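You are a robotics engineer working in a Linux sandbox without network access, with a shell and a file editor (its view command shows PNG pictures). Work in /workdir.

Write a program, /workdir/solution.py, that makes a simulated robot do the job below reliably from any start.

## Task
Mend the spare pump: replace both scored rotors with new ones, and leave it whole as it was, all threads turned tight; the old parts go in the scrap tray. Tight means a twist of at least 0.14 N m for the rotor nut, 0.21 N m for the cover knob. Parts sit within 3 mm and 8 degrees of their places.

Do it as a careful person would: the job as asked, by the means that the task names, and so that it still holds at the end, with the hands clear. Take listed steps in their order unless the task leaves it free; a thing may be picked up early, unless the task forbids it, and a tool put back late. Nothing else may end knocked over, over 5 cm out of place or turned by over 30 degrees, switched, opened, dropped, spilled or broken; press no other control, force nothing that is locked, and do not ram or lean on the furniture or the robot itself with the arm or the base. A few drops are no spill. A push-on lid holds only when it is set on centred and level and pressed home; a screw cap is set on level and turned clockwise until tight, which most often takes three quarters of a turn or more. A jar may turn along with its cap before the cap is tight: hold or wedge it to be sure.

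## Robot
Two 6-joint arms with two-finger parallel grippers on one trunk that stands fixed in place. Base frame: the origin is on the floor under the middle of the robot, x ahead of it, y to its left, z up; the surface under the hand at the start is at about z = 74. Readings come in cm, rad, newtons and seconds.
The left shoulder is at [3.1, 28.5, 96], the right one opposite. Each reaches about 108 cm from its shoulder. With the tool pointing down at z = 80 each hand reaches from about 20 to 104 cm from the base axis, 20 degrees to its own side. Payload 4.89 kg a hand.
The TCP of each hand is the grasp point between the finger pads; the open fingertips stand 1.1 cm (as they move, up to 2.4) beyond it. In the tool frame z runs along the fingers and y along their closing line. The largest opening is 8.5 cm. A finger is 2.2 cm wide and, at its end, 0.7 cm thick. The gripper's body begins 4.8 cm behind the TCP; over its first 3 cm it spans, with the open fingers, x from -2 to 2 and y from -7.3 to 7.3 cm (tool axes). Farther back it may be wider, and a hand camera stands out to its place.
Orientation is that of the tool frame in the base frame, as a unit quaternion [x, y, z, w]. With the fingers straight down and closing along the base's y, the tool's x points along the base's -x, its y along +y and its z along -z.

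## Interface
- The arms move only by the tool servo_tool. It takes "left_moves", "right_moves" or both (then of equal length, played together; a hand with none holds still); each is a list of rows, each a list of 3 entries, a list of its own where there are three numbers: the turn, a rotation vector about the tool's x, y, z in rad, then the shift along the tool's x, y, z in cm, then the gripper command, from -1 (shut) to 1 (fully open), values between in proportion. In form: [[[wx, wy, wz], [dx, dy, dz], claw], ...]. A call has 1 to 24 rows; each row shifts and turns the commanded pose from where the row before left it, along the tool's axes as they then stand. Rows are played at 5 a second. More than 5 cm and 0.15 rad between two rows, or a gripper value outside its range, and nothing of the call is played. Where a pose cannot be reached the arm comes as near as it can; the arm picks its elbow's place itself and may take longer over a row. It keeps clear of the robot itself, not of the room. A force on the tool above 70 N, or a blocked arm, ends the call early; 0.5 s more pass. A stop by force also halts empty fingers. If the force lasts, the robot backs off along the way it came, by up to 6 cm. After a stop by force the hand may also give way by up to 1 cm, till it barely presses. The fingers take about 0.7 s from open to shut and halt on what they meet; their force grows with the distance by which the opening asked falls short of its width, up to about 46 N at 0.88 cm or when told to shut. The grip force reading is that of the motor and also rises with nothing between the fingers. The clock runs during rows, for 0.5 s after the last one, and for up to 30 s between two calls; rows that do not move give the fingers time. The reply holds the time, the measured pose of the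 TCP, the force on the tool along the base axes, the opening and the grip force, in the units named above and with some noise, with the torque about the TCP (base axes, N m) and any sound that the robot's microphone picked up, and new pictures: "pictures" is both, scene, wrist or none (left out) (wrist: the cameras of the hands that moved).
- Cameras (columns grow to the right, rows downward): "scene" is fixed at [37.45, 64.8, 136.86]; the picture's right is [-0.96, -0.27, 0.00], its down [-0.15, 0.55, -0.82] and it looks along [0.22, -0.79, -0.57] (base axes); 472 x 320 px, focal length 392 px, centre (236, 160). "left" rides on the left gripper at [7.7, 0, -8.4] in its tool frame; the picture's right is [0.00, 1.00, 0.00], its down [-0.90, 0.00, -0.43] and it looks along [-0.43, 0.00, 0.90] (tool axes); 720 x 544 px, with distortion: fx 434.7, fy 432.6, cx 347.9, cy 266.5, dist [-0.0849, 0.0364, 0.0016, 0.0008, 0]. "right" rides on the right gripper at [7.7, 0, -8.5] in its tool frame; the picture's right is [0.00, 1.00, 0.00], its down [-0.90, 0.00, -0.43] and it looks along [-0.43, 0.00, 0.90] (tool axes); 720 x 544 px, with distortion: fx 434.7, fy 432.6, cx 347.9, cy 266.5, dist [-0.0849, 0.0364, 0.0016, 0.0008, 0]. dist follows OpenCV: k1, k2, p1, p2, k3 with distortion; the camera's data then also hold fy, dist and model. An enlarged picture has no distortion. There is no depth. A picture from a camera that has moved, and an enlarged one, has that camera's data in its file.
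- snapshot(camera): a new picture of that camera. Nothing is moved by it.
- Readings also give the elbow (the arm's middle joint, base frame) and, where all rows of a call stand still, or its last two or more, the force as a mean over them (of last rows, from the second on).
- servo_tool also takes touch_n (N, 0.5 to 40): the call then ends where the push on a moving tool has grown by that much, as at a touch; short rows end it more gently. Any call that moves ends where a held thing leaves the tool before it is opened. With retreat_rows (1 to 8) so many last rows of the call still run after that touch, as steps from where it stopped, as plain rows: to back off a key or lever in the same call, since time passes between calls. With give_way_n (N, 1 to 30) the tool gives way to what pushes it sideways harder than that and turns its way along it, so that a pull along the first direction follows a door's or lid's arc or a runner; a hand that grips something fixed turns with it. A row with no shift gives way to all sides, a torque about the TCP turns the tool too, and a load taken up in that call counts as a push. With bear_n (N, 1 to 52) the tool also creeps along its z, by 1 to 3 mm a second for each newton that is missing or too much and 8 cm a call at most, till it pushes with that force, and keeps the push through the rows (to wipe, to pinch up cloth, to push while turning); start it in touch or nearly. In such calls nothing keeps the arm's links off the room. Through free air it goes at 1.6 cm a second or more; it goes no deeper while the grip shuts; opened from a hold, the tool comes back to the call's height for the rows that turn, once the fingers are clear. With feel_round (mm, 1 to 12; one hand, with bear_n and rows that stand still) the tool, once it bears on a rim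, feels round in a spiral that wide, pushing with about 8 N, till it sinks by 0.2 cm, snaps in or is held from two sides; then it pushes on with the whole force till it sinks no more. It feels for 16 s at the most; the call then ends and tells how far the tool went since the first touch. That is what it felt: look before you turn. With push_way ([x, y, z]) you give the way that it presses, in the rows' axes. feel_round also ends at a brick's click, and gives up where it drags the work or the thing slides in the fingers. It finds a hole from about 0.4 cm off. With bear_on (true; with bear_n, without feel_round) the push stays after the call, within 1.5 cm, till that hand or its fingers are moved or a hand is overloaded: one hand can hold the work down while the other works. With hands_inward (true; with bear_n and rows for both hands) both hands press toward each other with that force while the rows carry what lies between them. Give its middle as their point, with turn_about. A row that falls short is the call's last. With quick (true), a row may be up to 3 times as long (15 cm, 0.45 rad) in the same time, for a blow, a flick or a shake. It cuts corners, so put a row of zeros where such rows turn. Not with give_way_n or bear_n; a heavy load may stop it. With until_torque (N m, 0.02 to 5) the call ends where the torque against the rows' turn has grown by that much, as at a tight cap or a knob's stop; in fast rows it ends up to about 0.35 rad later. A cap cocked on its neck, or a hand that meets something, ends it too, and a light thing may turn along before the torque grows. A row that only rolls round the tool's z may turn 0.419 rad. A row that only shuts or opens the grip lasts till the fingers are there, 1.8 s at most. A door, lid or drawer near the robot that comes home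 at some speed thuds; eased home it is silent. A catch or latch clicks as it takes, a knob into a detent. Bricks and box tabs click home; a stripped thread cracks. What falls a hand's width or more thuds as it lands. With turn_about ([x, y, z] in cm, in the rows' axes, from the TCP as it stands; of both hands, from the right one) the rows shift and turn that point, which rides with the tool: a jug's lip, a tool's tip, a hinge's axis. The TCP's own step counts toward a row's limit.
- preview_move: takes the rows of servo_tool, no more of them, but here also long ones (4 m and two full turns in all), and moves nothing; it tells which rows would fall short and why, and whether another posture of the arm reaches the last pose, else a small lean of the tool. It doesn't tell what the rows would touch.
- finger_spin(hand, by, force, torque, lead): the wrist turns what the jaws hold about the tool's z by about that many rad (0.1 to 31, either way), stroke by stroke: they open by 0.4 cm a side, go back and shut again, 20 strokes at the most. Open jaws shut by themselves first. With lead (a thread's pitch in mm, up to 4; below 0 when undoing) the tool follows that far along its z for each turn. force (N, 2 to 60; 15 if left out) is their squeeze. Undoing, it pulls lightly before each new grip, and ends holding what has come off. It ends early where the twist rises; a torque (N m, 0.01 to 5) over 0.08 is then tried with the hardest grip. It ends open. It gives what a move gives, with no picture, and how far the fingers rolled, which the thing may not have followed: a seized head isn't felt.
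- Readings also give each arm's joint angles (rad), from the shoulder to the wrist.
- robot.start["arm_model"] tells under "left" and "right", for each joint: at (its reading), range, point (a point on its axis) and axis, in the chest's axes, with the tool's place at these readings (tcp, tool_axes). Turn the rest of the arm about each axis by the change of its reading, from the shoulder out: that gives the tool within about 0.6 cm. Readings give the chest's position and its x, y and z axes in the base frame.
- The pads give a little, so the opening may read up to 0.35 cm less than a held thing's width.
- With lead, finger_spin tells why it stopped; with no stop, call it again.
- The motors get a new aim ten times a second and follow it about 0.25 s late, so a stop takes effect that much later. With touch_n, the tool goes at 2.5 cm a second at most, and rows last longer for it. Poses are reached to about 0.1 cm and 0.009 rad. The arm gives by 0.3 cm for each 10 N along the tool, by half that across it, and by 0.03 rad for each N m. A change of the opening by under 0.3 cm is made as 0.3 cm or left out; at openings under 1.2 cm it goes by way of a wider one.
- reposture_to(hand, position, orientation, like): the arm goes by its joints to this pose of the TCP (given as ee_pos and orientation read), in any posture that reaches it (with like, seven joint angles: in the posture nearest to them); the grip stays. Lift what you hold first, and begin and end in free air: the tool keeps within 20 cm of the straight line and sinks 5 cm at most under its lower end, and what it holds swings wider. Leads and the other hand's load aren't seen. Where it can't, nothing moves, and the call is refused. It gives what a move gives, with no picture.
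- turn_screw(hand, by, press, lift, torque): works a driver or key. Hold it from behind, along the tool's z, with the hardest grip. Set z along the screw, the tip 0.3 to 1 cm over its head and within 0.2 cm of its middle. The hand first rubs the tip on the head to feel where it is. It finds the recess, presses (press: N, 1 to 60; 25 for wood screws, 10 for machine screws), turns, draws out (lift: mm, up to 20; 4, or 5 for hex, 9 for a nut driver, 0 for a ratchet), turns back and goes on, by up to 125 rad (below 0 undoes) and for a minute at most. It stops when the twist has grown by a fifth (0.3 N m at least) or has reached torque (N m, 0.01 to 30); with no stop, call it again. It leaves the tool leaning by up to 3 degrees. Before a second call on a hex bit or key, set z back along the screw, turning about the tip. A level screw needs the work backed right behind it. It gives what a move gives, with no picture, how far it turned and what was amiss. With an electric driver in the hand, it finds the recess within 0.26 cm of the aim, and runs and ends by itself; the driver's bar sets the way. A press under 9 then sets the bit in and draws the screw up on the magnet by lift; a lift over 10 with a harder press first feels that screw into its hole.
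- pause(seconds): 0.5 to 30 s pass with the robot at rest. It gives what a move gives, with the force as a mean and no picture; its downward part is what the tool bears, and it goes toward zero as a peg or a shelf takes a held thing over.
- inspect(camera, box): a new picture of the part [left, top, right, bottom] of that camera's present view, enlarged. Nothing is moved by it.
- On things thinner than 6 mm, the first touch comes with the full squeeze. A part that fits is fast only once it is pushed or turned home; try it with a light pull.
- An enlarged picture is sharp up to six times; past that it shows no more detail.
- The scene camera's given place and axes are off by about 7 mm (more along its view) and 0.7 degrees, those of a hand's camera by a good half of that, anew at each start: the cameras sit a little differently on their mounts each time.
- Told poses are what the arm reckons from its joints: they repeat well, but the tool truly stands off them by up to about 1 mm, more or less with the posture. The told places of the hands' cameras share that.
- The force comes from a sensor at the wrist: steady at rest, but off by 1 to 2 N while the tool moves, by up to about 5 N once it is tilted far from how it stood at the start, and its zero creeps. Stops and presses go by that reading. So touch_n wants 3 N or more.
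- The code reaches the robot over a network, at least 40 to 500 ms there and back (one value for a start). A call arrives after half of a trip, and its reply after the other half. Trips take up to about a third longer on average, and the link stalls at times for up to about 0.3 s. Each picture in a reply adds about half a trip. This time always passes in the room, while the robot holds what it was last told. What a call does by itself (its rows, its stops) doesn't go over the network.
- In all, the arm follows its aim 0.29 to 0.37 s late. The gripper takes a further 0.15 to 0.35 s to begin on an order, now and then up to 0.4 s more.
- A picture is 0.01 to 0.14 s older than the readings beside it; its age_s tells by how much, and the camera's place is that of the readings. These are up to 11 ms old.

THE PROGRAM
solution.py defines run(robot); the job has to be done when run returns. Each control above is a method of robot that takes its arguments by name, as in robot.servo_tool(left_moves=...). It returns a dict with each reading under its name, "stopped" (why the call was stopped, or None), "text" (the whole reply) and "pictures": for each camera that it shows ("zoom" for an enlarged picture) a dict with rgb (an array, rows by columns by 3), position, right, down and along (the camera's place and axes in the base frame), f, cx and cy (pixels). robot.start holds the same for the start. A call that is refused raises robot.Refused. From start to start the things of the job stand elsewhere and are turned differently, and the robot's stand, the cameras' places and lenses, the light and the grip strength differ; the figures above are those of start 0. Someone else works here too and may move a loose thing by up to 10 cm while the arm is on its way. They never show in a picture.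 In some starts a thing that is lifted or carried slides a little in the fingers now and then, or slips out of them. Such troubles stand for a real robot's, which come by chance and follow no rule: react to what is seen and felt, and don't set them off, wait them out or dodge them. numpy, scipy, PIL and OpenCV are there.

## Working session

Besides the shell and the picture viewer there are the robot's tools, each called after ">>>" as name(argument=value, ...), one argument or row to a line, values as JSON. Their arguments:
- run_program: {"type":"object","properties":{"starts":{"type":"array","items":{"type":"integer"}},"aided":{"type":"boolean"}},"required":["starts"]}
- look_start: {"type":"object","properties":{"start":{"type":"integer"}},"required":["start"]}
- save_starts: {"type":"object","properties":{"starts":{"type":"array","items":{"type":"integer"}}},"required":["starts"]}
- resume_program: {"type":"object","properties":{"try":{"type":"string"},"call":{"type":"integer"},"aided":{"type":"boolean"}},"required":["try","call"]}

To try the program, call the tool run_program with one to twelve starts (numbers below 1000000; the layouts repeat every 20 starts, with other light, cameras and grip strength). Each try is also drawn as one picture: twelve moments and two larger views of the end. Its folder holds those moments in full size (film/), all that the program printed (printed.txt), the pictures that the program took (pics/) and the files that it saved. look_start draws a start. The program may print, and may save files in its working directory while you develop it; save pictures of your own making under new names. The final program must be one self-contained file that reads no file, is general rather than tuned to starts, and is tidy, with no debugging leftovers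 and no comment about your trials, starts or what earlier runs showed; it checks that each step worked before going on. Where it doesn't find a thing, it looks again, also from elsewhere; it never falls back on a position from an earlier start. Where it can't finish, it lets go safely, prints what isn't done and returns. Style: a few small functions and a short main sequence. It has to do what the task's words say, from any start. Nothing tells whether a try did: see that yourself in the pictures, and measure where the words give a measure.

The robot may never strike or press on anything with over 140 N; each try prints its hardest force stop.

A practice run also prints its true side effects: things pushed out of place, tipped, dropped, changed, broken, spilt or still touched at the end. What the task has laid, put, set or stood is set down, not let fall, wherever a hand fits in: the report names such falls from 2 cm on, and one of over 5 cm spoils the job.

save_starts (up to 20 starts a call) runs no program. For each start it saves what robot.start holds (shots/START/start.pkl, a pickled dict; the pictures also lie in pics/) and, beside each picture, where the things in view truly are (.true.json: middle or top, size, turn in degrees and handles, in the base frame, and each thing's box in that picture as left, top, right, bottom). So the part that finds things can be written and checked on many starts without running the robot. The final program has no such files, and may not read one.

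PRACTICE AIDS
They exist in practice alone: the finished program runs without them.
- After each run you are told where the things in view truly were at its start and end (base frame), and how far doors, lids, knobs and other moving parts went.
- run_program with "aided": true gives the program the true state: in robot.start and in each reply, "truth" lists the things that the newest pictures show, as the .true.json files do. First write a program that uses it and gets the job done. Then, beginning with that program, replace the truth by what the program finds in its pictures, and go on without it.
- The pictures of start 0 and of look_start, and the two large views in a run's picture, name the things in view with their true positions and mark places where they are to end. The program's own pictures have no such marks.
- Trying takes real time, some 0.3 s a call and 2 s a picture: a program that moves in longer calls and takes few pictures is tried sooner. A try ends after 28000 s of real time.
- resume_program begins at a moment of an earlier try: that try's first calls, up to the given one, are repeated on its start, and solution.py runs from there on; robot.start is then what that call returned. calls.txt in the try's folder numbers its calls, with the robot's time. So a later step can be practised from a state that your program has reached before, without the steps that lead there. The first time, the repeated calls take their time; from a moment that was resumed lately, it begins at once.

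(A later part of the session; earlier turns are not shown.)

>>> run_program(
  starts=[1,3,7,10,12,15],
  aided=true,
)

```text
start 1: the program ran to its end; ended at 153 s after 88 calls; force stops 0; side effects: none; picture: runs/011_start1/film.png
truly, at the start (base frame, cm): new rotor middle [58.8, 11.4, 75.8], turned 86.0 degrees; new rotor middle [79.7, 14.3, 75.8], turned -58.0 degrees; pump cover middle [76.5, -4.5, 83.3], turned -90.0 degrees; cover knob middle [76.5, 2.3, 84.5], turned -90.0 degrees; cover knob middle [76.5, -11.3, 84.5], turned -90.0 degrees; scrap tray top [66.5, -29.1, 74.4], turned -118.0 degrees; scrap tray middle [66.5, -29.1, 75.5], turned -118.0 degrees; pump leaflet middle [101.9, 5.2, 87.3], turned -91.0 degrees
truly, at the end (base frame, cm): new rotor middle [50.0, 8.0, 75.8], turned 17.0 degrees; new rotor middle [50.0, 20.0, 75.8], turned 18.0 degrees; pump cover middle [76.5, -4.5, 83.3], turned -90.0 degrees; cover knob middle [76.5, 2.3, 84.5], turned -90.0 degrees; cover knob middle [76.5, -11.3, 84.5], turned -90.0 degrees; scrap tray top [66.5, -29.1, 74.4], turned -118.0 degrees; scrap tray middle [66.5, -29.1, 75.5], turned -118.0 degrees
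6][0.2 0.  0.2] F[ 0.2  0.7 -3.1] Tz -0.02 gap 2.48  
 129.1 l held       p[48.01 20.04 93.98] yaw 17.2 err[ 0.01  0.04 -0.02][ 0.2  0.1 -0.2] F[ 0.   0.7 -3.2] Tz 0.0 gap 2.48  
       [([50.0, 8.0, 75.8], 17.0, 0), ([48.1, 20.0, 91.0], 17.0, 0)]
 130.4 l go         p[47.93 20.01 80.5 ] yaw 17.2 err[-0.07  0.01  0.  ][ 0.2  0.1 -0.2] F[-0.4  0.1 -2.4] Tz 0.0 gap 2.48  
 132.7 l go         p[48.02 20.01 78.8 ] yaw 17.2 err[0.02 0.01 1.  ][ 0.1  0.1 -0.2] F[ 0.3  0.4 -1.6] Tz 0.0 gap 2.48 stopped in row 8 (left hand): the force on the tool changed by as much as was asked; the c 
 134.1 l jaws4      p[48.01 20.01 78.8 ] yaw 17.4 err[-0.01  0.    0.  ][0.1 0.  0. ] F[0.  0.8 1.1] Tz 0.01 gap 4.05  
 135.8 l put        p[47.96 19.99 94.  ] yaw 17.2 err[-0.06 -0.02 -0.  ][-0.3 -0.1  0.3] F[0.  1.  0.1] Tz -0.03 gap 4.05  
       [([50.0, 8.0, 75.8], 17.0, 0), ([48.1, 20.0, 75.8], 17.0, 0)]
 137.3 l go         p[48.07 19.98 94.02] yaw 17.0 err[-0.03 -0.02  0.02][-0.3 -0.1  0.1] F[-0.2  1.4  0.3] Tz -0.01 gap 5.53  
 138.8 l rotor      p[48.07 19.97 84.98] yaw 17.0 err[-0.03 -0.03 -0.02][ 0.2 -0.1  0.1] F[0.2 0.2 0.7] Tz 0.01 gap 5.53  
       [([50.0, 8.0, 75.8], 17.0, 0), ([48.1, 20.0, 75.8], 17.0, 0)]
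 142.0 l go         p[48.1  19.95 78.81] yaw 17.0 err[-0.   -0.05  0.01][ 0.2 -0.1  0.1] F[-0.4  1.   0.7] Tz 0.02 gap 4.0  
 143.5 l jaws0      p[48.08 19.95 78.81] yaw 17.0 err[-0.02 -0.05  0.01][ 0.1 -0.1  0.1] F[-0.7  0.   0.5] Tz 0.02 gap 2.48  
       [([50.0, 8.0, 75.8], 17.0, 0), ([48.1, 20.0, 75.8], 17.0, 0)]
 145.5 l go         p[48.08 19.95 94.02] yaw 17.0 err[-0.03 -0.05  0.02][0.2 0.  0.1] F[ 0.4  0.  -2.8] Tz -0.03 gap 2.48  
 146.6 l held       p[50.02 20.01 94.01] yaw 17.2 err[0.02 0.01 0.01][ 0.2 -0.1  0.3] F[ 0.  0. -2.] Tz -0.02 gap 2.48  
       [([50.0, 8.0, 75.8], 17.0, 0), ([50.0, 20.0, 91.0], 17.0, 0)]
 147.9 l go         p[50.04 19.99 80.49] yaw 17.2 err[ 0.04 -0.01 -0.01][-0.3 -0.1 -0.2] F[-0.7  0.5 -2.8] Tz 0.01 gap 2.48  
 150.1 l go         p[50.04 20.   78.83] yaw 17.2 err[ 0.04 -0.01  1.03][-0.4  0.1 -0.2] F[ 0.1  0.  -1.7] Tz 0.01 gap 2.48 stopped in row 8 (left hand): the force on the tool changed by as much as was asked; the c 
 151.4 l jaws4      p[50.04 20.   78.83] yaw 17.4 err[0. 0. 0.][ 0.  -0.1  0. ] F[0.1 0.1 0.6] Tz 0.01 gap 4.05  
 153.1 l put        p[49.96 20.05 93.98] yaw 17.2 err[-0.08  0.05 -0.02][0.1 0.  0.2] F[ 0.1  0.4 -0.1] Tz -0.01 gap 4.05  
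       [([50.0, 8.0, 75.8], 17.0, 0), ([50.0, 20.0, 75.8], 18.0, 0)]

start 3: the program ran to its end; ended at 107 s after 55 calls; force stops 0; side effects: none; picture: runs/011_start3/film.png
truly, at the start (base frame, cm): new rotor middle [87.6, -3.3, 75.8], turned 34.0 degrees; new rotor middle [65.1, -8.3, 75.8], turned -18.0 degrees; pump cover middle [76.5, 0.5, 83.3], turned -90.0 degrees; cover knob middle [76.5, 7.3, 84.5], turned -90.0 degrees; cover knob middle [76.5, -6.3, 84.5], turned -90.0 degrees; scrap tray top [80.7, -26.6, 74.4], turned -105.0 degrees
truly, at the end (base frame, cm): new rotor middle [87.6, -3.3, 75.8], turned 34.0 degrees; new rotor middle [50.0, 20.0, 75.8], turned 17.0 degrees; pump cover middle [76.5, 0.5, 83.3], turned -90.0 degrees; cover knob middle [76.5, 7.3, 84.5], turned -90.0 degrees; cover knob middle [76.5, -6.3, 84.5], turned -90.0 degrees; scrap tray top [80.7, -26.6, 74.4], turned -105.0 degrees; scrap tray middle [80.7, -26.6, 75.5], turned -105.0 degrees
 0.1] F[ 0.4  0.  -2.7] Tz -0.02 gap 2.48  
  80.5 l held       p[48.   19.96 94.01] yaw 17.2 err[-0.   -0.04  0.01][-0.2 -0.2 -0.1] F[ 0.4  0.4 -3.1] Tz 0.0 gap 2.48  
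       [([87.6, -3.3, 75.8], 34.0, 0), ([48.0, 20.0, 91.0], 17.0, 0)]
  82.0 l go         p[48.   19.98 80.52] yaw 17.2 err[-0.   -0.03  0.02][ 0.2 -0.1  0.3] F[ 0.4  0.5 -2.4] Tz 0.0 gap 2.48  
  84.4 l go         p[48.01 19.97 78.81] yaw 17.2 err[ 0.01 -0.03  1.01][ 0.1 -0.1  0.3] F[ 0.5  0.4 -1.9] Tz -0.01 gap 2.48 stopped in row 8 (left hand): the force on the tool changed by as much as was asked; the c 
  85.8 l jaws4      p[48.   19.97 78.81] yaw 16.9 err[-0.01  0.    0.  ][-0.  0.  0.] F[0.1 0.8 0.7] Tz -0.01 gap 4.04  
  87.6 l put        p[48.01 19.94 94.  ] yaw 17.2 err[-0.   -0.03 -0.  ][-0.5  0.  -0.2] F[0.9 0.4 0.4] Tz 0.0 gap 4.04  
       [([87.6, -3.3, 75.8], 34.0, 0), ([48.0, 20.0, 75.8], 17.0, 0)]
  89.4 l go         p[48.08 19.97 94.01] yaw 17.0 err[ 0.08 -0.03  0.01][-0.5  0.  -0.4] F[0.1 0.5 0.2] Tz -0.01 gap 5.52  
  91.0 l rotor      p[48.04 20.   84.98] yaw 17.0 err[ 0.04 -0.   -0.02][-0.   0.1 -0.4] F[0.2 1.  1.1] Tz 0.0 gap 5.52  
       [([87.6, -3.3, 75.8], 34.0, 0), ([48.0, 20.0, 75.8], 17.0, 0)]
  94.5 l go         p[48.03 19.99 78.82] yaw 17.0 err[ 0.03 -0.01  0.02][-0.   0.1  0.1] F[0.9 0.2 1. ] Tz 0.02 gap 4.04  
  96.1 l jaws0      p[48.02 19.98 78.82] yaw 17.0 err[ 0.02 -0.02  0.02][-0.   0.1  0.1] F[-0.1  0.3  1.8] Tz 0.02 gap 2.48  
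       [([87.6, -3.3, 75.8], 34.0, 0), ([48.0, 20.0, 75.8], 17.0, 0)]
  98.4 l go         p[48.   19.98 94.04] yaw 17.0 err[ 0.   -0.02  0.04][-0.   0.1  0.1] F[ 0.2  0.3 -3.7] Tz -0.02 gap 2.48  
  99.6 l held       p[50.04 20.03 94.02] yaw 17.2 err[0.04 0.03 0.02][-0.   0.1 -0.2] F[ 0.4  0.2 -2.9] Tz 0.0 gap 2.48  
       [([87.6, -3.3, 75.8], 34.0, 0), ([50.0, 20.0, 91.0], 17.0, 0)]
 101.1 l go         p[50.04 20.01 80.59] yaw 17.2 err[0.04 0.   0.09][ 0.1  0.  -0.2] F[ 0.4  0.3 -2.2] Tz 0.0 gap 2.48  
 103.4 l go         p[50.06 20.01 78.83] yaw 17.2 err[0.06 0.01 1.03][-0.   0.1 -0.2] F[ 0.1  0.7 -1.9] Tz 0.01 gap 2.48 stopped in row 8 (left hand): the force on the tool changed by as much as was asked; the c 
 104.8 l jaws4      p[50.06 20.01 78.84] yaw 17.4 err[0.   0.   0.01][-0. -0.  0.] F[-0.2  0.9  0.6] Tz 0.01 gap 4.04  
 106.6 l put        p[49.99 19.98 94.03] yaw 17.2 err[-0.07 -0.03  0.03][ 0.1 -0.1  0.3] F[ 0.   0.6 -0.1] Tz -0.01 gap 4.04  
       [([87.6, -3.3, 75.8], 34.0, 0), ([50.0, 20.0, 75.8], 17.0, 0)]

start 7: the program ran to its end; ended at 150 s after 82 calls; force stops 0; side effects: none; picture: runs/011_start7/film.png
truly, at the start (base frame, cm): new rotor middle [83.7, 28.3, 75.8], turned 121.0 degrees; new rotor middle [66.3, 13.0, 75.8], turned 52.0 degrees; pump cover middle [81.5, 0.5, 83.3], turned -90.0 degrees; cover knob middle [81.5, 7.3, 84.5], turned -90.0 degrees; cover knob middle [81.5, -6.3, 84.5], turned -90.0 degrees; scrap tray top [69.7, -24.7, 74.4], turned -95.0 degrees; scrap tray middle [69.7, -24.7, 75.5], turned -95.0 degrees
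truly, at the end (base frame, cm): new rotor middle [50.9, 7.1, 75.5], turned 155.0 degrees; new rotor middle [50.1, 20.0, 75.8], turned 17.0 degrees; pump cover middle [81.5, 0.5, 83.3], turned -90.0 degrees; cover knob middle [81.5, 7.3, 84.5], turned -90.0 degrees; cover knob middle [81.5, -6.3, 84.5], turned -90.0 degrees; scrap tray top [69.7, -24.7, 74.4], turned -95.0 degrees; scrap tray middle [69.7, -24.7, 75.5], turned -95.0 degrees
  0.4 -3.3] Tz -0.03 gap 2.48  
 124.6 l held       p[47.91 19.99 93.98] yaw 17.2 err[-0.09 -0.01 -0.02][-0.   0.1 -0.2] F[ 0.3  0.4 -4.7] Tz -0.01 gap 2.48  
       [([50.9, 7.1, 75.5], 155.0, 90), ([48.0, 20.0, 91.0], 18.0, 0)]
 126.2 l go         p[47.95 19.9  80.47] yaw 17.2 err[-0.05 -0.1  -0.03][-0.   0.  -0.2] F[-0.1  0.2 -3.7] Tz -0.01 gap 2.48  
 128.5 l go         p[48.05 19.91 78.79] yaw 17.2 err[ 0.06 -0.09  0.99][-0.   0.  -0.2] F[-0.7  1.  -2.2] Tz -0.01 gap 2.48 stopped in row 8 (left hand): the force on the tool changed by as much as was asked; the c 
 129.9 l jaws4      p[48.04 19.91 78.79] yaw 17.4 err[-0.01  0.    0.  ][ 0.  0. -0.] F[-0.5  1.2  0.3] Tz -0.01 gap 4.0  
 131.6 l put        p[48.   19.97 94.04] yaw 17.2 err[-0.05  0.06  0.04][0.4 0.2 0.3] F[-0.4  0.4 -0.1] Tz -0.03 gap 4.0  
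       [([50.9, 7.1, 75.5], 155.0, 90), ([48.1, 19.9, 75.8], 18.0, 0)]
 133.3 l go         p[48.09 20.02 94.01] yaw 18.0 err[-0.01  0.12  0.01][0.3 0.2 0.1] F[-0.5  0.4  0.2] Tz -0.03 gap 5.51  
 134.9 l rotor      p[48.06 19.93 84.99] yaw 18.0 err[-0.04  0.03 -0.01][ 0.1 -0.1  0.1] F[0.9 0.2 0.8] Tz -0.01 gap 5.51  
       [([50.9, 7.1, 75.5], 155.0, 90), ([48.1, 19.9, 75.8], 18.0, 0)]
 138.2 l go         p[48.05 19.92 78.83] yaw 18.0 err[-0.05  0.02  0.03][ 0.1 -0.1  0.1] F[-0.4  0.1 -0.7] Tz 0.0 gap 4.0  
 139.8 l jaws0      p[48.04 19.92 78.82] yaw 18.0 err[-0.06  0.02  0.02][ 0.1 -0.1  0.1] F[ 0.   0.  -0.3] Tz 0.01 gap 2.48  
       [([50.9, 7.1, 75.5], 155.0, 90), ([48.1, 19.9, 75.8], 18.0, 0)]
 142.0 l go         p[48.04 19.96 93.98] yaw 18.0 err[-0.06  0.06 -0.02][0.1 0.  0.1] F[-1.   0.8 -3.9] Tz -0.03 gap 2.48  
 143.1 l held       p[49.97 20.04 93.94] yaw 17.2 err[-0.03  0.04 -0.06][-0.   0.1  0.2] F[-1.1  0.7 -3.7] Tz -0.02 gap 2.48  
       [([50.9, 7.1, 75.5], 155.0, 90), ([50.0, 20.0, 91.0], 17.0, 0)]
 144.6 l go         p[49.97 20.03 80.56] yaw 17.2 err[-0.03  0.03  0.06][-0.  -0.   0.2] F[ 0.4  0.5 -3.4] Tz -0.01 gap 2.48  
 146.8 l go         p[50.02 20.02 78.79] yaw 17.2 err[0.02 0.02 0.99][-0.   0.1  0.2] F[ 0.6  0.2 -2.7] Tz -0.01 gap 2.48 stopped in row 8 (left hand): the force on the tool changed by as much as was asked; the c 
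 148.2 l jaws4      p[50.02 20.02 78.79] yaw 17.0 err[0. 0. 0.][ 0. -0. -0.] F[0.7 0.1 0.6] Tz 0.0 gap 4.0  
 149.9 l put        p[49.97 20.02 93.99] yaw 17.2 err[-0.05  0.   -0.01][ 0.1 -0.1 -0.3] F[-0.7  1.3  0.4] Tz -0.03 gap 4.0  
       [([50.9, 7.1, 75.5], 155.0, 90), ([50.1, 20.0, 75.8], 17.0, 0)]

start 10: the program ran to its end; ended at 99 s after 55 calls; force stops 0; side effects: none; picture: runs/011_start10/film.png
truly, at the start (base frame, cm): new rotor middle [92.9, -11.1, 75.8], turned -85.0 degrees; new rotor middle [77.4, 18.3, 75.8], turned -111.0 degrees; pump cover middle [81.5, -4.5, 83.3], turned -90.0 degrees; cover knob middle [81.5, 2.3, 84.5], turned -90.0 degrees; cover knob middle [81.5, -11.3, 84.5], turned -90.0 degrees; scrap tray top [79.8, -29.9, 74.4], turned -93.0 degrees; scrap tray middle [79.8, -29.9, 75.5], turned -93.0 degrees
truly, at the end (base frame, cm): new rotor middle [92.9, -11.1, 75.8], turned -85.0 degrees; new rotor middle [50.0, 20.0, 75.8], turned -162.0 degrees; pump cover middle [81.5, -4.5, 83.3], turned -90.0 degrees; cover knob middle [81.5, 2.3, 84.5], turned -90.0 degrees; cover knob middle [81.5, -11.3, 84.5], turned -90.0 degrees; scrap tray top [79.8, -29.9, 74.4], turned -93.0 degrees; scrap tray middle [79.8, -29.9, 75.5], turned -93.0 degrees
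1 -0.   0.2] F[-0.4 -0.7 -3.1] Tz -0.01 gap 2.5  
  74.6 l held       p[47.97 20.04 93.96] yaw 17.2 err[-0.02  0.04 -0.04][-0.1 -0.  -0.1] F[-0.1  0.  -3. ] Tz 0.01 gap 2.5  
       [([92.9, -11.1, 75.8], -85.0, 0), ([48.0, 20.0, 90.9], -163.0, 0)]
  76.1 l go         p[47.99 19.96 80.52] yaw 17.2 err[-0.01 -0.04  0.02][-0.1 -0.  -0.1] F[ 0.3 -0.1 -2.9] Tz 0.01 gap 2.5  
  78.4 l go         p[48.01 19.99 78.81] yaw 17.2 err[ 0.01 -0.01  1.01][-0.1 -0.  -0.1] F[ 0.2  0.1 -1.6] Tz 0.01 gap 2.5 stopped in row 8 (left hand): the force on the tool changed by as much as was asked; the c 
  79.6 l jaws4      p[48.01 19.99 78.81] yaw 17.2 err[0. 0. 0.][ 0.  0. -0.] F[0.1 0.  1.1] Tz 0.02 gap 4.0  
  81.3 l put        p[48.02 20.01 94.04] yaw 17.2 err[0.01 0.02 0.04][0.2 0.3 0.4] F[0.  0.4 0.1] Tz -0.01 gap 4.0  
       [([92.9, -11.1, 75.8], -85.0, 0), ([48.0, 20.0, 75.8], -163.0, 0)]
  82.8 l go         p[48.02 20.01 94.04] yaw 17.0 err[0.02 0.01 0.04][0.2 0.3 0.2] F[0.  0.4 0.1] Tz -0.01 gap 5.5  
  84.3 l rotor      p[48.01 20.03 84.94] yaw 17.0 err[ 0.01  0.03 -0.06][0.2 0.3 0.2] F[-0.6 -1.2  0.3] Tz 0.01 gap 5.5  
       [([92.9, -11.1, 75.8], -85.0, 0), ([48.0, 20.0, 75.8], -163.0, 0)]
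  87.5 l go         p[48.03 20.03 78.76] yaw 17.0 err[ 0.03  0.03 -0.04][0.2 0.3 0.2] F[ 0.  -0.2  0.6] Tz 0.01 gap 4.0  
  89.0 l jaws0      p[48.01 20.04 78.77] yaw 17.0 err[ 0.01  0.04 -0.03][0.1 0.2 0.2] F[0.  0.  0.4] Tz 0.02 gap 2.5  
       [([92.9, -11.1, 75.8], -85.0, 0), ([47.9, 20.0, 75.8], -163.0, 0)]
  90.9 l go         p[47.95 20.07 94.  ] yaw 17.0 err[-0.05  0.07  0.  ][0.1 0.2 0.2] F[ 0.6 -1.3 -3.3] Tz -0.01 gap 2.5  
  92.0 l held       p[50.06 20.06 93.97] yaw 17.2 err[ 0.06  0.06 -0.03][-0.   0.  -0.2] F[-0.3 -0.8 -2.7] Tz -0.02 gap 2.5  
       [([92.9, -11.1, 75.8], -85.0, 0), ([50.0, 20.1, 91.0], -162.0, 0)]
  93.5 l go         p[49.96 20.02 80.55] yaw 17.2 err[-0.04  0.02  0.05][ 0.  -0.1 -0.1] F[ 0.4 -0.7 -3. ] Tz 0.02 gap 2.5  
  95.8 l go         p[50.03 20.04 78.8 ] yaw 17.2 err[0.03 0.04 1.  ][ 0.   0.  -0.2] F[ 0.3  0.  -3.2] Tz 0.02 gap 2.5 stopped in row 9 (left hand): the force on the tool changed by as much as was asked; the c 
  97.1 l jaws4      p[50.03 20.03 78.8 ] yaw 17.4 err[ 0.   -0.01  0.  ][-0.   0.   0.2] F[0.1 0.1 0.3] Tz 0.01 gap 4.0  
  98.7 l put        p[50.01 20.06 93.98] yaw 17.2 err[-0.02  0.02 -0.02][ 0.  -0.  -0.1] F[ 0.  -0.1 -0.4] Tz -0.01 gap 4.0  
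       [([92.9, -11.1, 75.8], -85.0, 0), ([50.0, 20.0, 75.8], -162.0, 0)]

start 12: the program ran to its end; ended at 151 s after 85 calls; force stops 0; side effects: none; picture: runs/011_start12/film.png
truly, at the start (base frame, cm): new rotor middle [82.4, 16.8, 75.8], turned 159.0 degrees; new rotor middle [56.3, -9.2, 75.8], turned 67.0 degrees; pump cover middle [71.5, -4.5, 83.3], turned -90.0 degrees; cover knob middle [71.5, 2.3, 84.5], turned -90.0 degrees; cover knob middle [71.5, -11.3, 84.5], turned -90.0 degrees; scrap tray top [61.4, -37.4, 74.4], turned -109.0 degrees; scrap tray middle [61.4, -37.4, 75.5], turned -109.0 degrees
truly, at the end (base frame, cm): new rotor middle [50.1, 8.0, 75.8], turned -163.0 degrees; new rotor middle [44.1, 16.6, 75.8], turned 16.0 degrees; pump cover middle [71.5, -4.5, 83.3], turned -90.0 degrees; cover knob middle [71.5, 2.3, 84.5], turned -90.0 degrees; cover knob middle [71.5, -11.3, 84.5], turned -90.0 degrees; scrap tray top [61.4, -37.4, 74.4], turned -109.0 degrees; scrap tray middle [61.4, -37.4, 75.5], turned -109.0 degrees
] F[ 0.2 -0.6  1. ] Tz 0.03 gap 5.51  
       [([50.1, 8.0, 75.8], -163.0, 0), ([46.0, 20.0, 75.8], 17.0, 0)]
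 127.2 l go         p[46.04 20.02 78.82] yaw 17.0 err[0.04 0.02 0.02][0.2 0.3 0.2] F[ 0.1 -0.2  0.7] Tz 0.02 gap 4.03  
 128.7 l jaws0      p[46.04 20.02 78.83] yaw 17.0 err[0.04 0.02 0.03][ 0.2 -0.3  0.2] F[-0.1  0.3  1.1] Tz 0.02 gap 2.48  
       [([50.1, 8.0, 75.8], -163.0, 0), ([46.0, 20.0, 75.8], 17.0, 0)]
 130.8 l go         p[45.96 20.06 94.03] yaw 17.0 err[-0.04  0.06  0.03][ 0.  -0.2  0.2] F[ 0.1 -0.2 -2.7] Tz -0.01 gap 2.48  
 131.9 l held       p[48.01 20.09 93.95] yaw 17.2 err[ 0.01  0.09 -0.05][ 0.2  0.3 -0.1] F[-0.5  0.1 -2.5] Tz 0.01 gap 2.48  
       [([50.1, 8.0, 75.8], -163.0, 0), ([47.9, 20.0, 90.9], 17.0, 1)]
 133.4 l go         p[48.   20.05 80.52] yaw 17.2 err[-0.    0.05  0.02][ 0.1  0.1 -0.1] F[-0.1 -0.1 -2.4] Tz 0.01 gap 2.48  
 135.6 l go         p[47.99 20.02 78.82] yaw 17.2 err[-0.01  0.02  1.02][ 0.  -0.1 -0.1] F[ 0.3 -0.3 -2.3] Tz 0.02 gap 2.48 stopped in row 8 (left hand): the force on the tool changed by as much as was asked; the c 
 136.9 l jaws4      p[47.99 20.02 78.83] yaw 17.2 err[0.   0.   0.01][-0.  0.  0.] F[ 0.3 -0.1  1. ] Tz 0.02 gap 4.03  
 138.6 l put        p[48.03 20.09 94.03] yaw 17.2 err[0.04 0.07 0.03][ 0.  -0.1 -0.1] F[ 0.2 -0.4  0.4] Tz -0.01 gap 4.03  
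       [([50.1, 8.0, 75.8], -163.0, 0), ([47.9, 20.0, 75.8], 17.0, 0)]
 140.2 l go         p[47.95 20.04 93.99] yaw 17.0 err[ 0.04  0.04 -0.01][ 0.  -0.1  0.2] F[ 0.4 -0.4  0.2] Tz 0.01 gap 5.51  
 141.5 l rotor      p[47.88 19.98 84.99] yaw 17.0 err[-0.02 -0.02 -0.01][ 0.  -0.1  0.3] F[ 0.  -0.7  1. ] Tz 0.01 gap 5.51  
       [([50.1, 8.0, 75.8], -163.0, 0), ([47.9, 20.0, 75.8], 17.0, 0)]
 144.8 l go         p[47.88 19.97 78.75] yaw 17.0 err[-0.03 -0.03 -0.05][ 0.  -0.1  0.3] F[ 0.3 -0.1  1.5] Tz 0.01 gap 4.03  
 146.3 l jaws0      p[47.89 19.97 78.76] yaw 17.0 err[-0.02 -0.03 -0.04][ 0.  -0.1 -0.2] F[0.2 0.  1. ] Tz 0.02 gap 0.0  
       [([50.1, 8.0, 75.8], -163.0, 0), ([44.1, 16.6, 75.8], 16.0, 0)]
 148.5 l go         p[47.86 20.   94.05] yaw 17.0 err[-0.04  0.    0.05][ 0.  -0.1 -0.2] F[-0.8  0.3 -0.2] Tz -0.01 gap 0.0  
DROPPED
 150.0 l jaws4      p[47.86 19.99 94.05] yaw 17.0 err[-0.03 -0.01  0.05][ 0.  -0.1 -0.2] F[-0.3  0.4  0.2] Tz 0.0 gap 4.0  
 151.2 l put        p[47.86 19.99 94.05] yaw 17.2 err[-0.03 -0.01  0.05][ 0.  -0.1 -0.1] F[-0.2  0.2 -0.1] Tz 0.0 gap 4.0  
       [([50.1, 8.0, 75.8], -163.0, 0), ([44.1, 16.6, 75.8], 16.0, 0)]

start 15: the program ran to its end; ended at 147 s after 79 calls; force stops 0; side effects: none; picture: runs/011_start15/film.png
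truly, at the start (base frame, cm): new rotor middle [72.0, 2.4, 75.8], turned 92.0 degrees; new rotor middle [75.8, 19.9, 75.8], turned -29.0 degrees; pump cover middle [81.5, 0.5, 83.3], turned -90.0 degrees; cover knob middle [81.5, 7.3, 84.5], turned -90.0 degrees; cover knob middle [81.5, -6.3, 84.5], turned -90.0 degrees; scrap tray top [79.1, -36.3, 74.4], turned -97.0 degrees; scrap tray middle [79.1, -36.3, 75.5], turned -97.0 degrees
truly, at the end (base frame, cm): new rotor middle [72.9, 2.4, 75.8], turned 93.0 degrees; new rotor middle [50.0, 20.1, 75.8], turned 17.0 degrees; pump cover middle [81.5, 0.5, 83.3], turned -90.0 degrees; cover knob middle [81.5, 7.3, 84.5], turned -90.0 degrees; cover knob middle [81.5, -6.3, 84.5], turned -90.0 degrees; scrap tray top [79.1, -36.3, 74.4], turned -97.0 degrees; scrap tray middle [79.1, -36.3, 75.5], turned -97.0 degrees
] F[-0.7  0.6 -4.5] Tz 0.0 gap 2.49  
 121.2 l held       p[48.03 20.05 93.98] yaw 17.2 err[ 0.03  0.05 -0.02][0.2 0.  0.2] F[-1.1  1.4 -3.4] Tz -0.01 gap 2.49  
       [([72.9, 2.4, 75.8], 93.0, 0), ([48.0, 20.1, 91.0], 17.0, 0)]
 122.6 l go         p[47.99 19.92 80.52] yaw 17.2 err[-0.01 -0.08  0.02][0.2 0.  0.2] F[-0.9  0.8 -3.4] Tz 0.01 gap 2.49  
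 124.8 l go         p[48.02 19.93 78.79] yaw 17.2 err[ 0.02 -0.06  0.99][0.2 0.  0.2] F[-0.4  0.6 -2.2] Tz 0.0 gap 2.49 stopped in row 8 (left hand): the force on the tool changed by as much as was asked; the c 
 126.2 l jaws4      p[48.01 19.93 78.79] yaw 17.0 err[-0.01  0.    0.  ][ 0. -0. -0.] F[-0.6  0.6  0.1] Tz 0.01 gap 4.05  
 128.0 l put        p[48.   19.92 93.99] yaw 17.2 err[-0.02 -0.01 -0.01][-0.1 -0.2 -0.3] F[-0.6  0.9 -0.8] Tz 0.0 gap 4.05  
       [([72.9, 2.4, 75.8], 93.0, 0), ([48.0, 19.9, 75.8], 17.0, 0)]
 129.7 l go         p[47.98 19.92 94.  ] yaw 17.0 err[-0.02  0.02  0.  ][-0.1 -0.1  0.1] F[-1.2  1.1 -1.1] Tz 0.0 gap 5.53  
 131.1 l rotor      p[47.92 19.93 84.97] yaw 17.0 err[-0.08  0.03 -0.03][-0.1 -0.1  0.1] F[-0.9  0.9 -0.1] Tz 0.01 gap 5.53  
       [([72.9, 2.4, 75.8], 93.0, 0), ([48.0, 19.9, 75.8], 17.0, 0)]
 134.5 l go         p[47.97 19.9  78.81] yaw 17.0 err[-0.03  0.    0.01][-0.1 -0.1  0.1] F[-0.9  1.1  0.3] Tz 0.0 gap 4.05  
 136.1 l jaws0      p[47.97 19.91 78.82] yaw 17.0 err[-0.03  0.01  0.02][-0.1 -0.1  0.1] F[-1.1  1.1  1.6] Tz 0.0 gap 2.49  
       [([72.9, 2.4, 75.8], 93.0, 0), ([48.0, 19.9, 75.8], 17.0, 0)]
 138.3 l go         p[47.98 19.88 94.06] yaw 17.0 err[-0.02 -0.02  0.06][-0.2 -0.1  0.1] F[-1.1  1.  -4.1] Tz 0.0 gap 2.49  
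 139.5 l held       p[50.06 20.03 93.95] yaw 17.2 err[ 0.06  0.03 -0.05][-0.1 -0.1 -0.2] F[-1.4  0.3 -3.8] Tz 0.0 gap 2.49  
       [([72.9, 2.4, 75.8], 93.0, 0), ([50.1, 20.1, 91.0], 17.0, 0)]
 141.2 l go         p[49.97 20.   80.54] yaw 17.2 err[-0.03 -0.    0.04][-0.1 -0.1 -0.2] F[-1.3  0.8 -3.7] Tz 0.01 gap 2.49  
 143.4 l go         p[49.98 20.03 78.81] yaw 17.2 err[-0.02  0.03  1.01][-0.2 -0.  -0.2] F[-0.5  0.1 -2.6] Tz 0.0 gap 2.49 stopped in row 8 (left hand): the force on the tool changed by as much as was asked; the c 
 145.0 l jaws4      p[49.97 20.03 78.81] yaw 17.4 err[-0.01  0.    0.  ][ 0.1 -0.1 -0. ] F[-0.6  0.4  0.1] Tz 0.0 gap 4.05  
 146.8 l put        p[50.01 20.05 94.  ] yaw 17.2 err[ 0.03  0.02 -0.  ][0.2 0.  0.2] F[-0.8  0.  -1.2] Tz -0.01 gap 4.05  
       [([72.9, 2.4, 75.8], 93.0, 0), ([50.0, 20.1, 75.8], 17.0, 0)]
```

```bash
cd /workdir; ls runs; ls runs/011*; grep -c . runs/01[1-6]*/printed.txt; grep -n "MOVED\|LOST\|DROPPED\|reach" runs/01[1-6]*/printed.txt | cut -c1-300
```

```text
002_start0
003_start0
004_start0
005_start0
006_start0
007_start0
008_start0
009_start0
010_start0
011_start1
011_start10
011_start12
011_start15
011_start3
011_start7
runs/011_start1:
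calls.txt
film
film.png
pics
printed.txt
shots.pkl
solution.py

runs/011_start10:
calls.txt
film
film.png
pics
printed.txt
shots.pkl
solution.py

runs/011_start12:
calls.txt
film
film.png
pics
printed.txt
shots.pkl
solution.py

runs/011_start15:
calls.txt
film
film.png
pics
printed.txt
shots.pkl
solution.py

runs/011_start3:
calls.txt
film
film.png
pics
printed.txt
shots.pkl
solution.py

runs/011_start7:
calls.txt
film
film.png
pics
printed.txt
shots.pkl
solution.py
runs/011_start1/printed.txt:107
runs/011_start10/printed.txt:65
runs/011_start12/printed.txt:104
runs/011_start15/printed.txt:98
runs/011_start3/printed.txt:65
runs/011_start7/printed.txt:103
runs/011_start12/printed.txt:101:DROPPED
runs/011_start15/printed.txt:31:DROPPED
runs/011_start15/printed.txt:42:DROPPED
runs/011_start15/printed.txt:53:DROPPED
runs/011_start7/printed.txt:59:LOST
runs/011_start7/printed.txt:60:DROPPED
runs/011_start7/printed.txt:71:LOST
runs/011_start7/printed.txt:72:DROPPED
```

```bash
cd /workdir; ls; ls runs; cat lib0.py; cat solution.py
```

```text
__pycache__
base.py
lib0.py
mont.py
pics
runs
shots
solution.py
start0
v
002_start0
003_start0
004_start0
005_start0
006_start0
007_start0
008_start0
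009_start0
010_start0
011_start1
011_start10
011_start12
011_start15
011_start3
011_start7
import numpy as np, cv2, pickle, os
from scipy.spatial.transform import Rotation
np.set_printoptions(precision=2,suppress=True,linewidth=200)
DOWN = np.diag([-1.0, 1.0, -1.0, 1.0])
def frame(at=(0,0,0), turn=(0,0,0)):
    m=np.eye(4); m[:3,:3]=Rotation.from_rotvec(turn).as_matrix(); m[:3,3]=at; return m
inv=np.linalg.inv
def rotvec(m): return Rotation.from_matrix(m[:3,:3]).as_rotvec()
def wrap(a,period=2*np.pi): return (a+period/2)%period-period/2
def tool(at,yaw=0,lean=0): return frame(at,(0,0,yaw))@frame(turn=(0,-lean,0))@DOWN
def split(pose):
    x,y,z,w=Rotation.from_matrix((pose@DOWN)[:3,:3]).as_quat()
    yaw=wrap(2*np.arctan2(z,w))
    return yaw, rotvec(pose@DOWN@frame(turn=(0,0,-yaw)))
SHOTS=[]
class Hand:
    now=None
    def __init__(s,robot,side):
        s.robot,s.side=robot,side
        Hand.now=Hand.now or robot.start
        s.aim=s.pose; s.width=8.5
    def read(s,k): return np.array(Hand.now[f'{s.side}_{k}'])
    @property
    def pose(s): return frame(s.read('ee_pos'),Rotation.from_quat(s.read('orientation')).as_rotvec())
    @property
    def yaw(s):
        j=s.read('joint angles'); rough=(j[6]-j[0])*(1 if s.side=='left' else -1)
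        return rough+wrap(split(s.aim)[0]-rough)
    def log(s,tag):
        r=Hand.now
        extra=[l for l in r['text'].split('\n') if not l.startswith(('time_s','left_','right_','chest','left joints','right joints','stopped'))]
        e=inv(s.aim)@s.pose
        print(f"{r['time_s']:6.1f} {s.side[0]} {tag:10s} p{s.read('ee_pos')} yaw {np.degrees(s.yaw):.1f} err{s.pose[:3,3]-s.aim[:3,3]}{np.degrees(rotvec(e)).round(1)} F{s.read('force')} Tz {s.read('ft_torque')[2]} gap {s.read('finger_gap')}",(r['stopped'] or '')[:90],extra or '')
    def play(s,path,tag='',**kw):
        for k in range(0,len(path),24):
            rows=[]
            for pose,width in path[k:k+24]:
                d=inv(s.aim)@pose
                turn,shift=rotvec(d).round(4),d[:3,3].round(2)
                if abs(turn[2])>0.149: turn[:2]=0; shift[:2]=0
                rows.append([turn.tolist(),shift.tolist(),width/4.25-1])
                s.aim=s.aim@frame(shift,turn)
            o=dict(kw)
            if k+24<len(path): o.pop('pictures',None)
            Hand.now=r=s.robot.servo_tool(**{s.side+'_moves':rows},**o)
            s.log(tag)
            if r['stopped'] or 'out of reach' in r['text']:
                s.aim=s.pose
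                return False
        return True
    def line(s,goal,step=4.5):
        yaw0,lean0=s.yaw,split(s.aim)[1]; yaw1,lean1=split(goal)
        p0=s.aim[:3,3].copy(); path=[]
        def pose(p,yaw,lean): return frame(p,lean)@frame(turn=(0,0,yaw))@DOWN
        if abs(yaw1-yaw0)>0.6:
            n=int(np.ceil(abs(yaw1-yaw0)/0.41))
            path=[pose(p0,a,lean0) for a in np.linspace(yaw0,yaw1,n+1)[1:]]; yaw0=yaw1
        n=int(np.ceil(max(1e-3,np.linalg.norm(goal[:3,3]-p0)/step,(abs(yaw1-yaw0)+np.linalg.norm(lean1-lean0))/0.14)))
        return path+[pose(p0+t*(goal[:3,3]-p0),yaw0+t*(yaw1-yaw0),lean0+t*(lean1-lean0)) for t in np.linspace(0,1,n+1)[1:]]
    def go(s,goal,step=4.5,rest=0,tag='go',**kw):
        ok=s.play([(p,s.width) for p in s.line(goal,step)+[goal]*rest],tag,**kw)
        if ok and 'touch_n' not in kw:
            e=inv(s.aim)@s.pose
            s.aim=s.aim@frame(e[:3,3]*0.2*[1,1,s.width>0],rotvec(e)*0.2)
        return ok
    def jaws(s,width,**kw):
        s.width=width
        return s.play([(s.aim,width)],f'jaws{width}',**kw)
    def look(s,goal,tag):
        if goal is not None: s.go(goal,rest=1,tag=tag,pictures='wrist')
        if goal is None or s.side not in Hand.now.get('pictures',{}): 
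            r=s.robot.snapshot(camera=s.side)
        else: r=Hand.now
        SHOTS.append(dict(tag=tag,side=s.side,pose=s.pose,gap=float(s.read('finger_gap')),pic=r['pictures'][s.side],truth=r.get('truth'),t=Hand.now['time_s']))
        return r
def truth(r,name): return [t for t in r.get('truth') or [] if t['name']==name and 'centre' in t]
def dump():
    for s in SHOTS:
        s['pic']=dict(s['pic']); s['pic']['rgb']=cv2.imencode('.png',s['pic']['rgb'])[1]
    pickle.dump(SHOTS,open('shots.pkl','wb'))
import sys; sys.path.insert(0,'/workdir')
from lib0 import *
def brief(r,name):
    print('      ',[(t['centre'],t['yaw'],t['tilt']) for t in truth(r,name)])
def job(robot):
    L,R=Hand(robot,'left'),Hand(robot,'right')
    knobs=sorted((t['centre'] for t in truth(robot.start,'cover knob')),key=lambda c:-c[1])
    home={L:tool((55,30,106)),R:tool((55,-30,106))}
    R.go(home[R])
    for H,sg,k in ((L,1,0),(R,-1,1)):
        r=H.look(tool((74,sg*20,108),0,-0.35),'survey')
        r=H.look(tool((55,sg*20,108),0,-0.35),'survey')
        if len(knobs)<2: return
        x,y,_=knobs[k]
        H.look(tool((x-6,y,99)),'cal')
        H.look(tool((x,y,96),-2.0),'cal')
        H.look(tool((x,y,90),-2.0),'cal')
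        H.look(tool((x,y,90),0),'cal')
        H.look(tool((x,y,90),2.0),'cal')
        H.look(tool((x,y,96),2.0),'cal')
        H.look(tool((x,y,96),0),'cal')
        H.go(home[H])
    r=L.look(tool((66,15,108),0,-0.2),'survey')
    brief(r,'new rotor')
    for i,t in enumerate(truth(r,'new rotor')):
        x,y,_=t['centre']
        if np.hypot(x-6,y-42)>88: continue
        for rep in range(3):
            yaw=wrap(np.radians(t['yaw']),np.pi)
            L.width=5.5
            L.go(tool((x,y,94),yaw))
            r=L.look(tool((x,y,85),yaw),'rotor'); brief(r,'new rotor')
            t=min(truth(r,'new rotor'),key=lambda t:np.hypot(t['centre'][0]-x,t['centre'][1]-y))
            if t['tilt']>5: break
            if np.hypot(t['centre'][0]-x,t['centre'][1]-y)>0.5:
                print('MOVED'); x,y,_=t['centre']; continue
            x,y,_=t['centre']
            L.width=4
            L.go(tool((x,y,78.8),yaw),step=1.5,touch_n=10)
            L.jaws(0)
            r=L.look(None,'gripped'); brief(r,'new rotor')
            if not L.go(tool((x,y,94),yaw),step=3): print('LOST')
            x,y=46+2*rep,8+12*i
            if L.read('finger_gap')>1:
                r=L.look(tool((x,y,94),0.3),'held'); brief(r,'new rotor')
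            if L.read('finger_gap')>1:
                L.go(tool((x,y,80.5),0.3))
                L.go(tool((x,y,77.8),0.3),step=0.3,touch_n=5)
            else:
                print('DROPPED')
            L.jaws(4)
            r=L.look(tool(L.aim[:3,3]*[1,1,0]+[0,0,94],0.3),'put'); brief(r,'new rotor')
            t=min(truth(r,'new rotor'),key=lambda t:np.hypot(*(np.array(t['centre'])-L.aim[:3,3])[:2]))
            x,y,_=t['centre']
def run(robot):
    try: job(robot)
    finally: dump()
```

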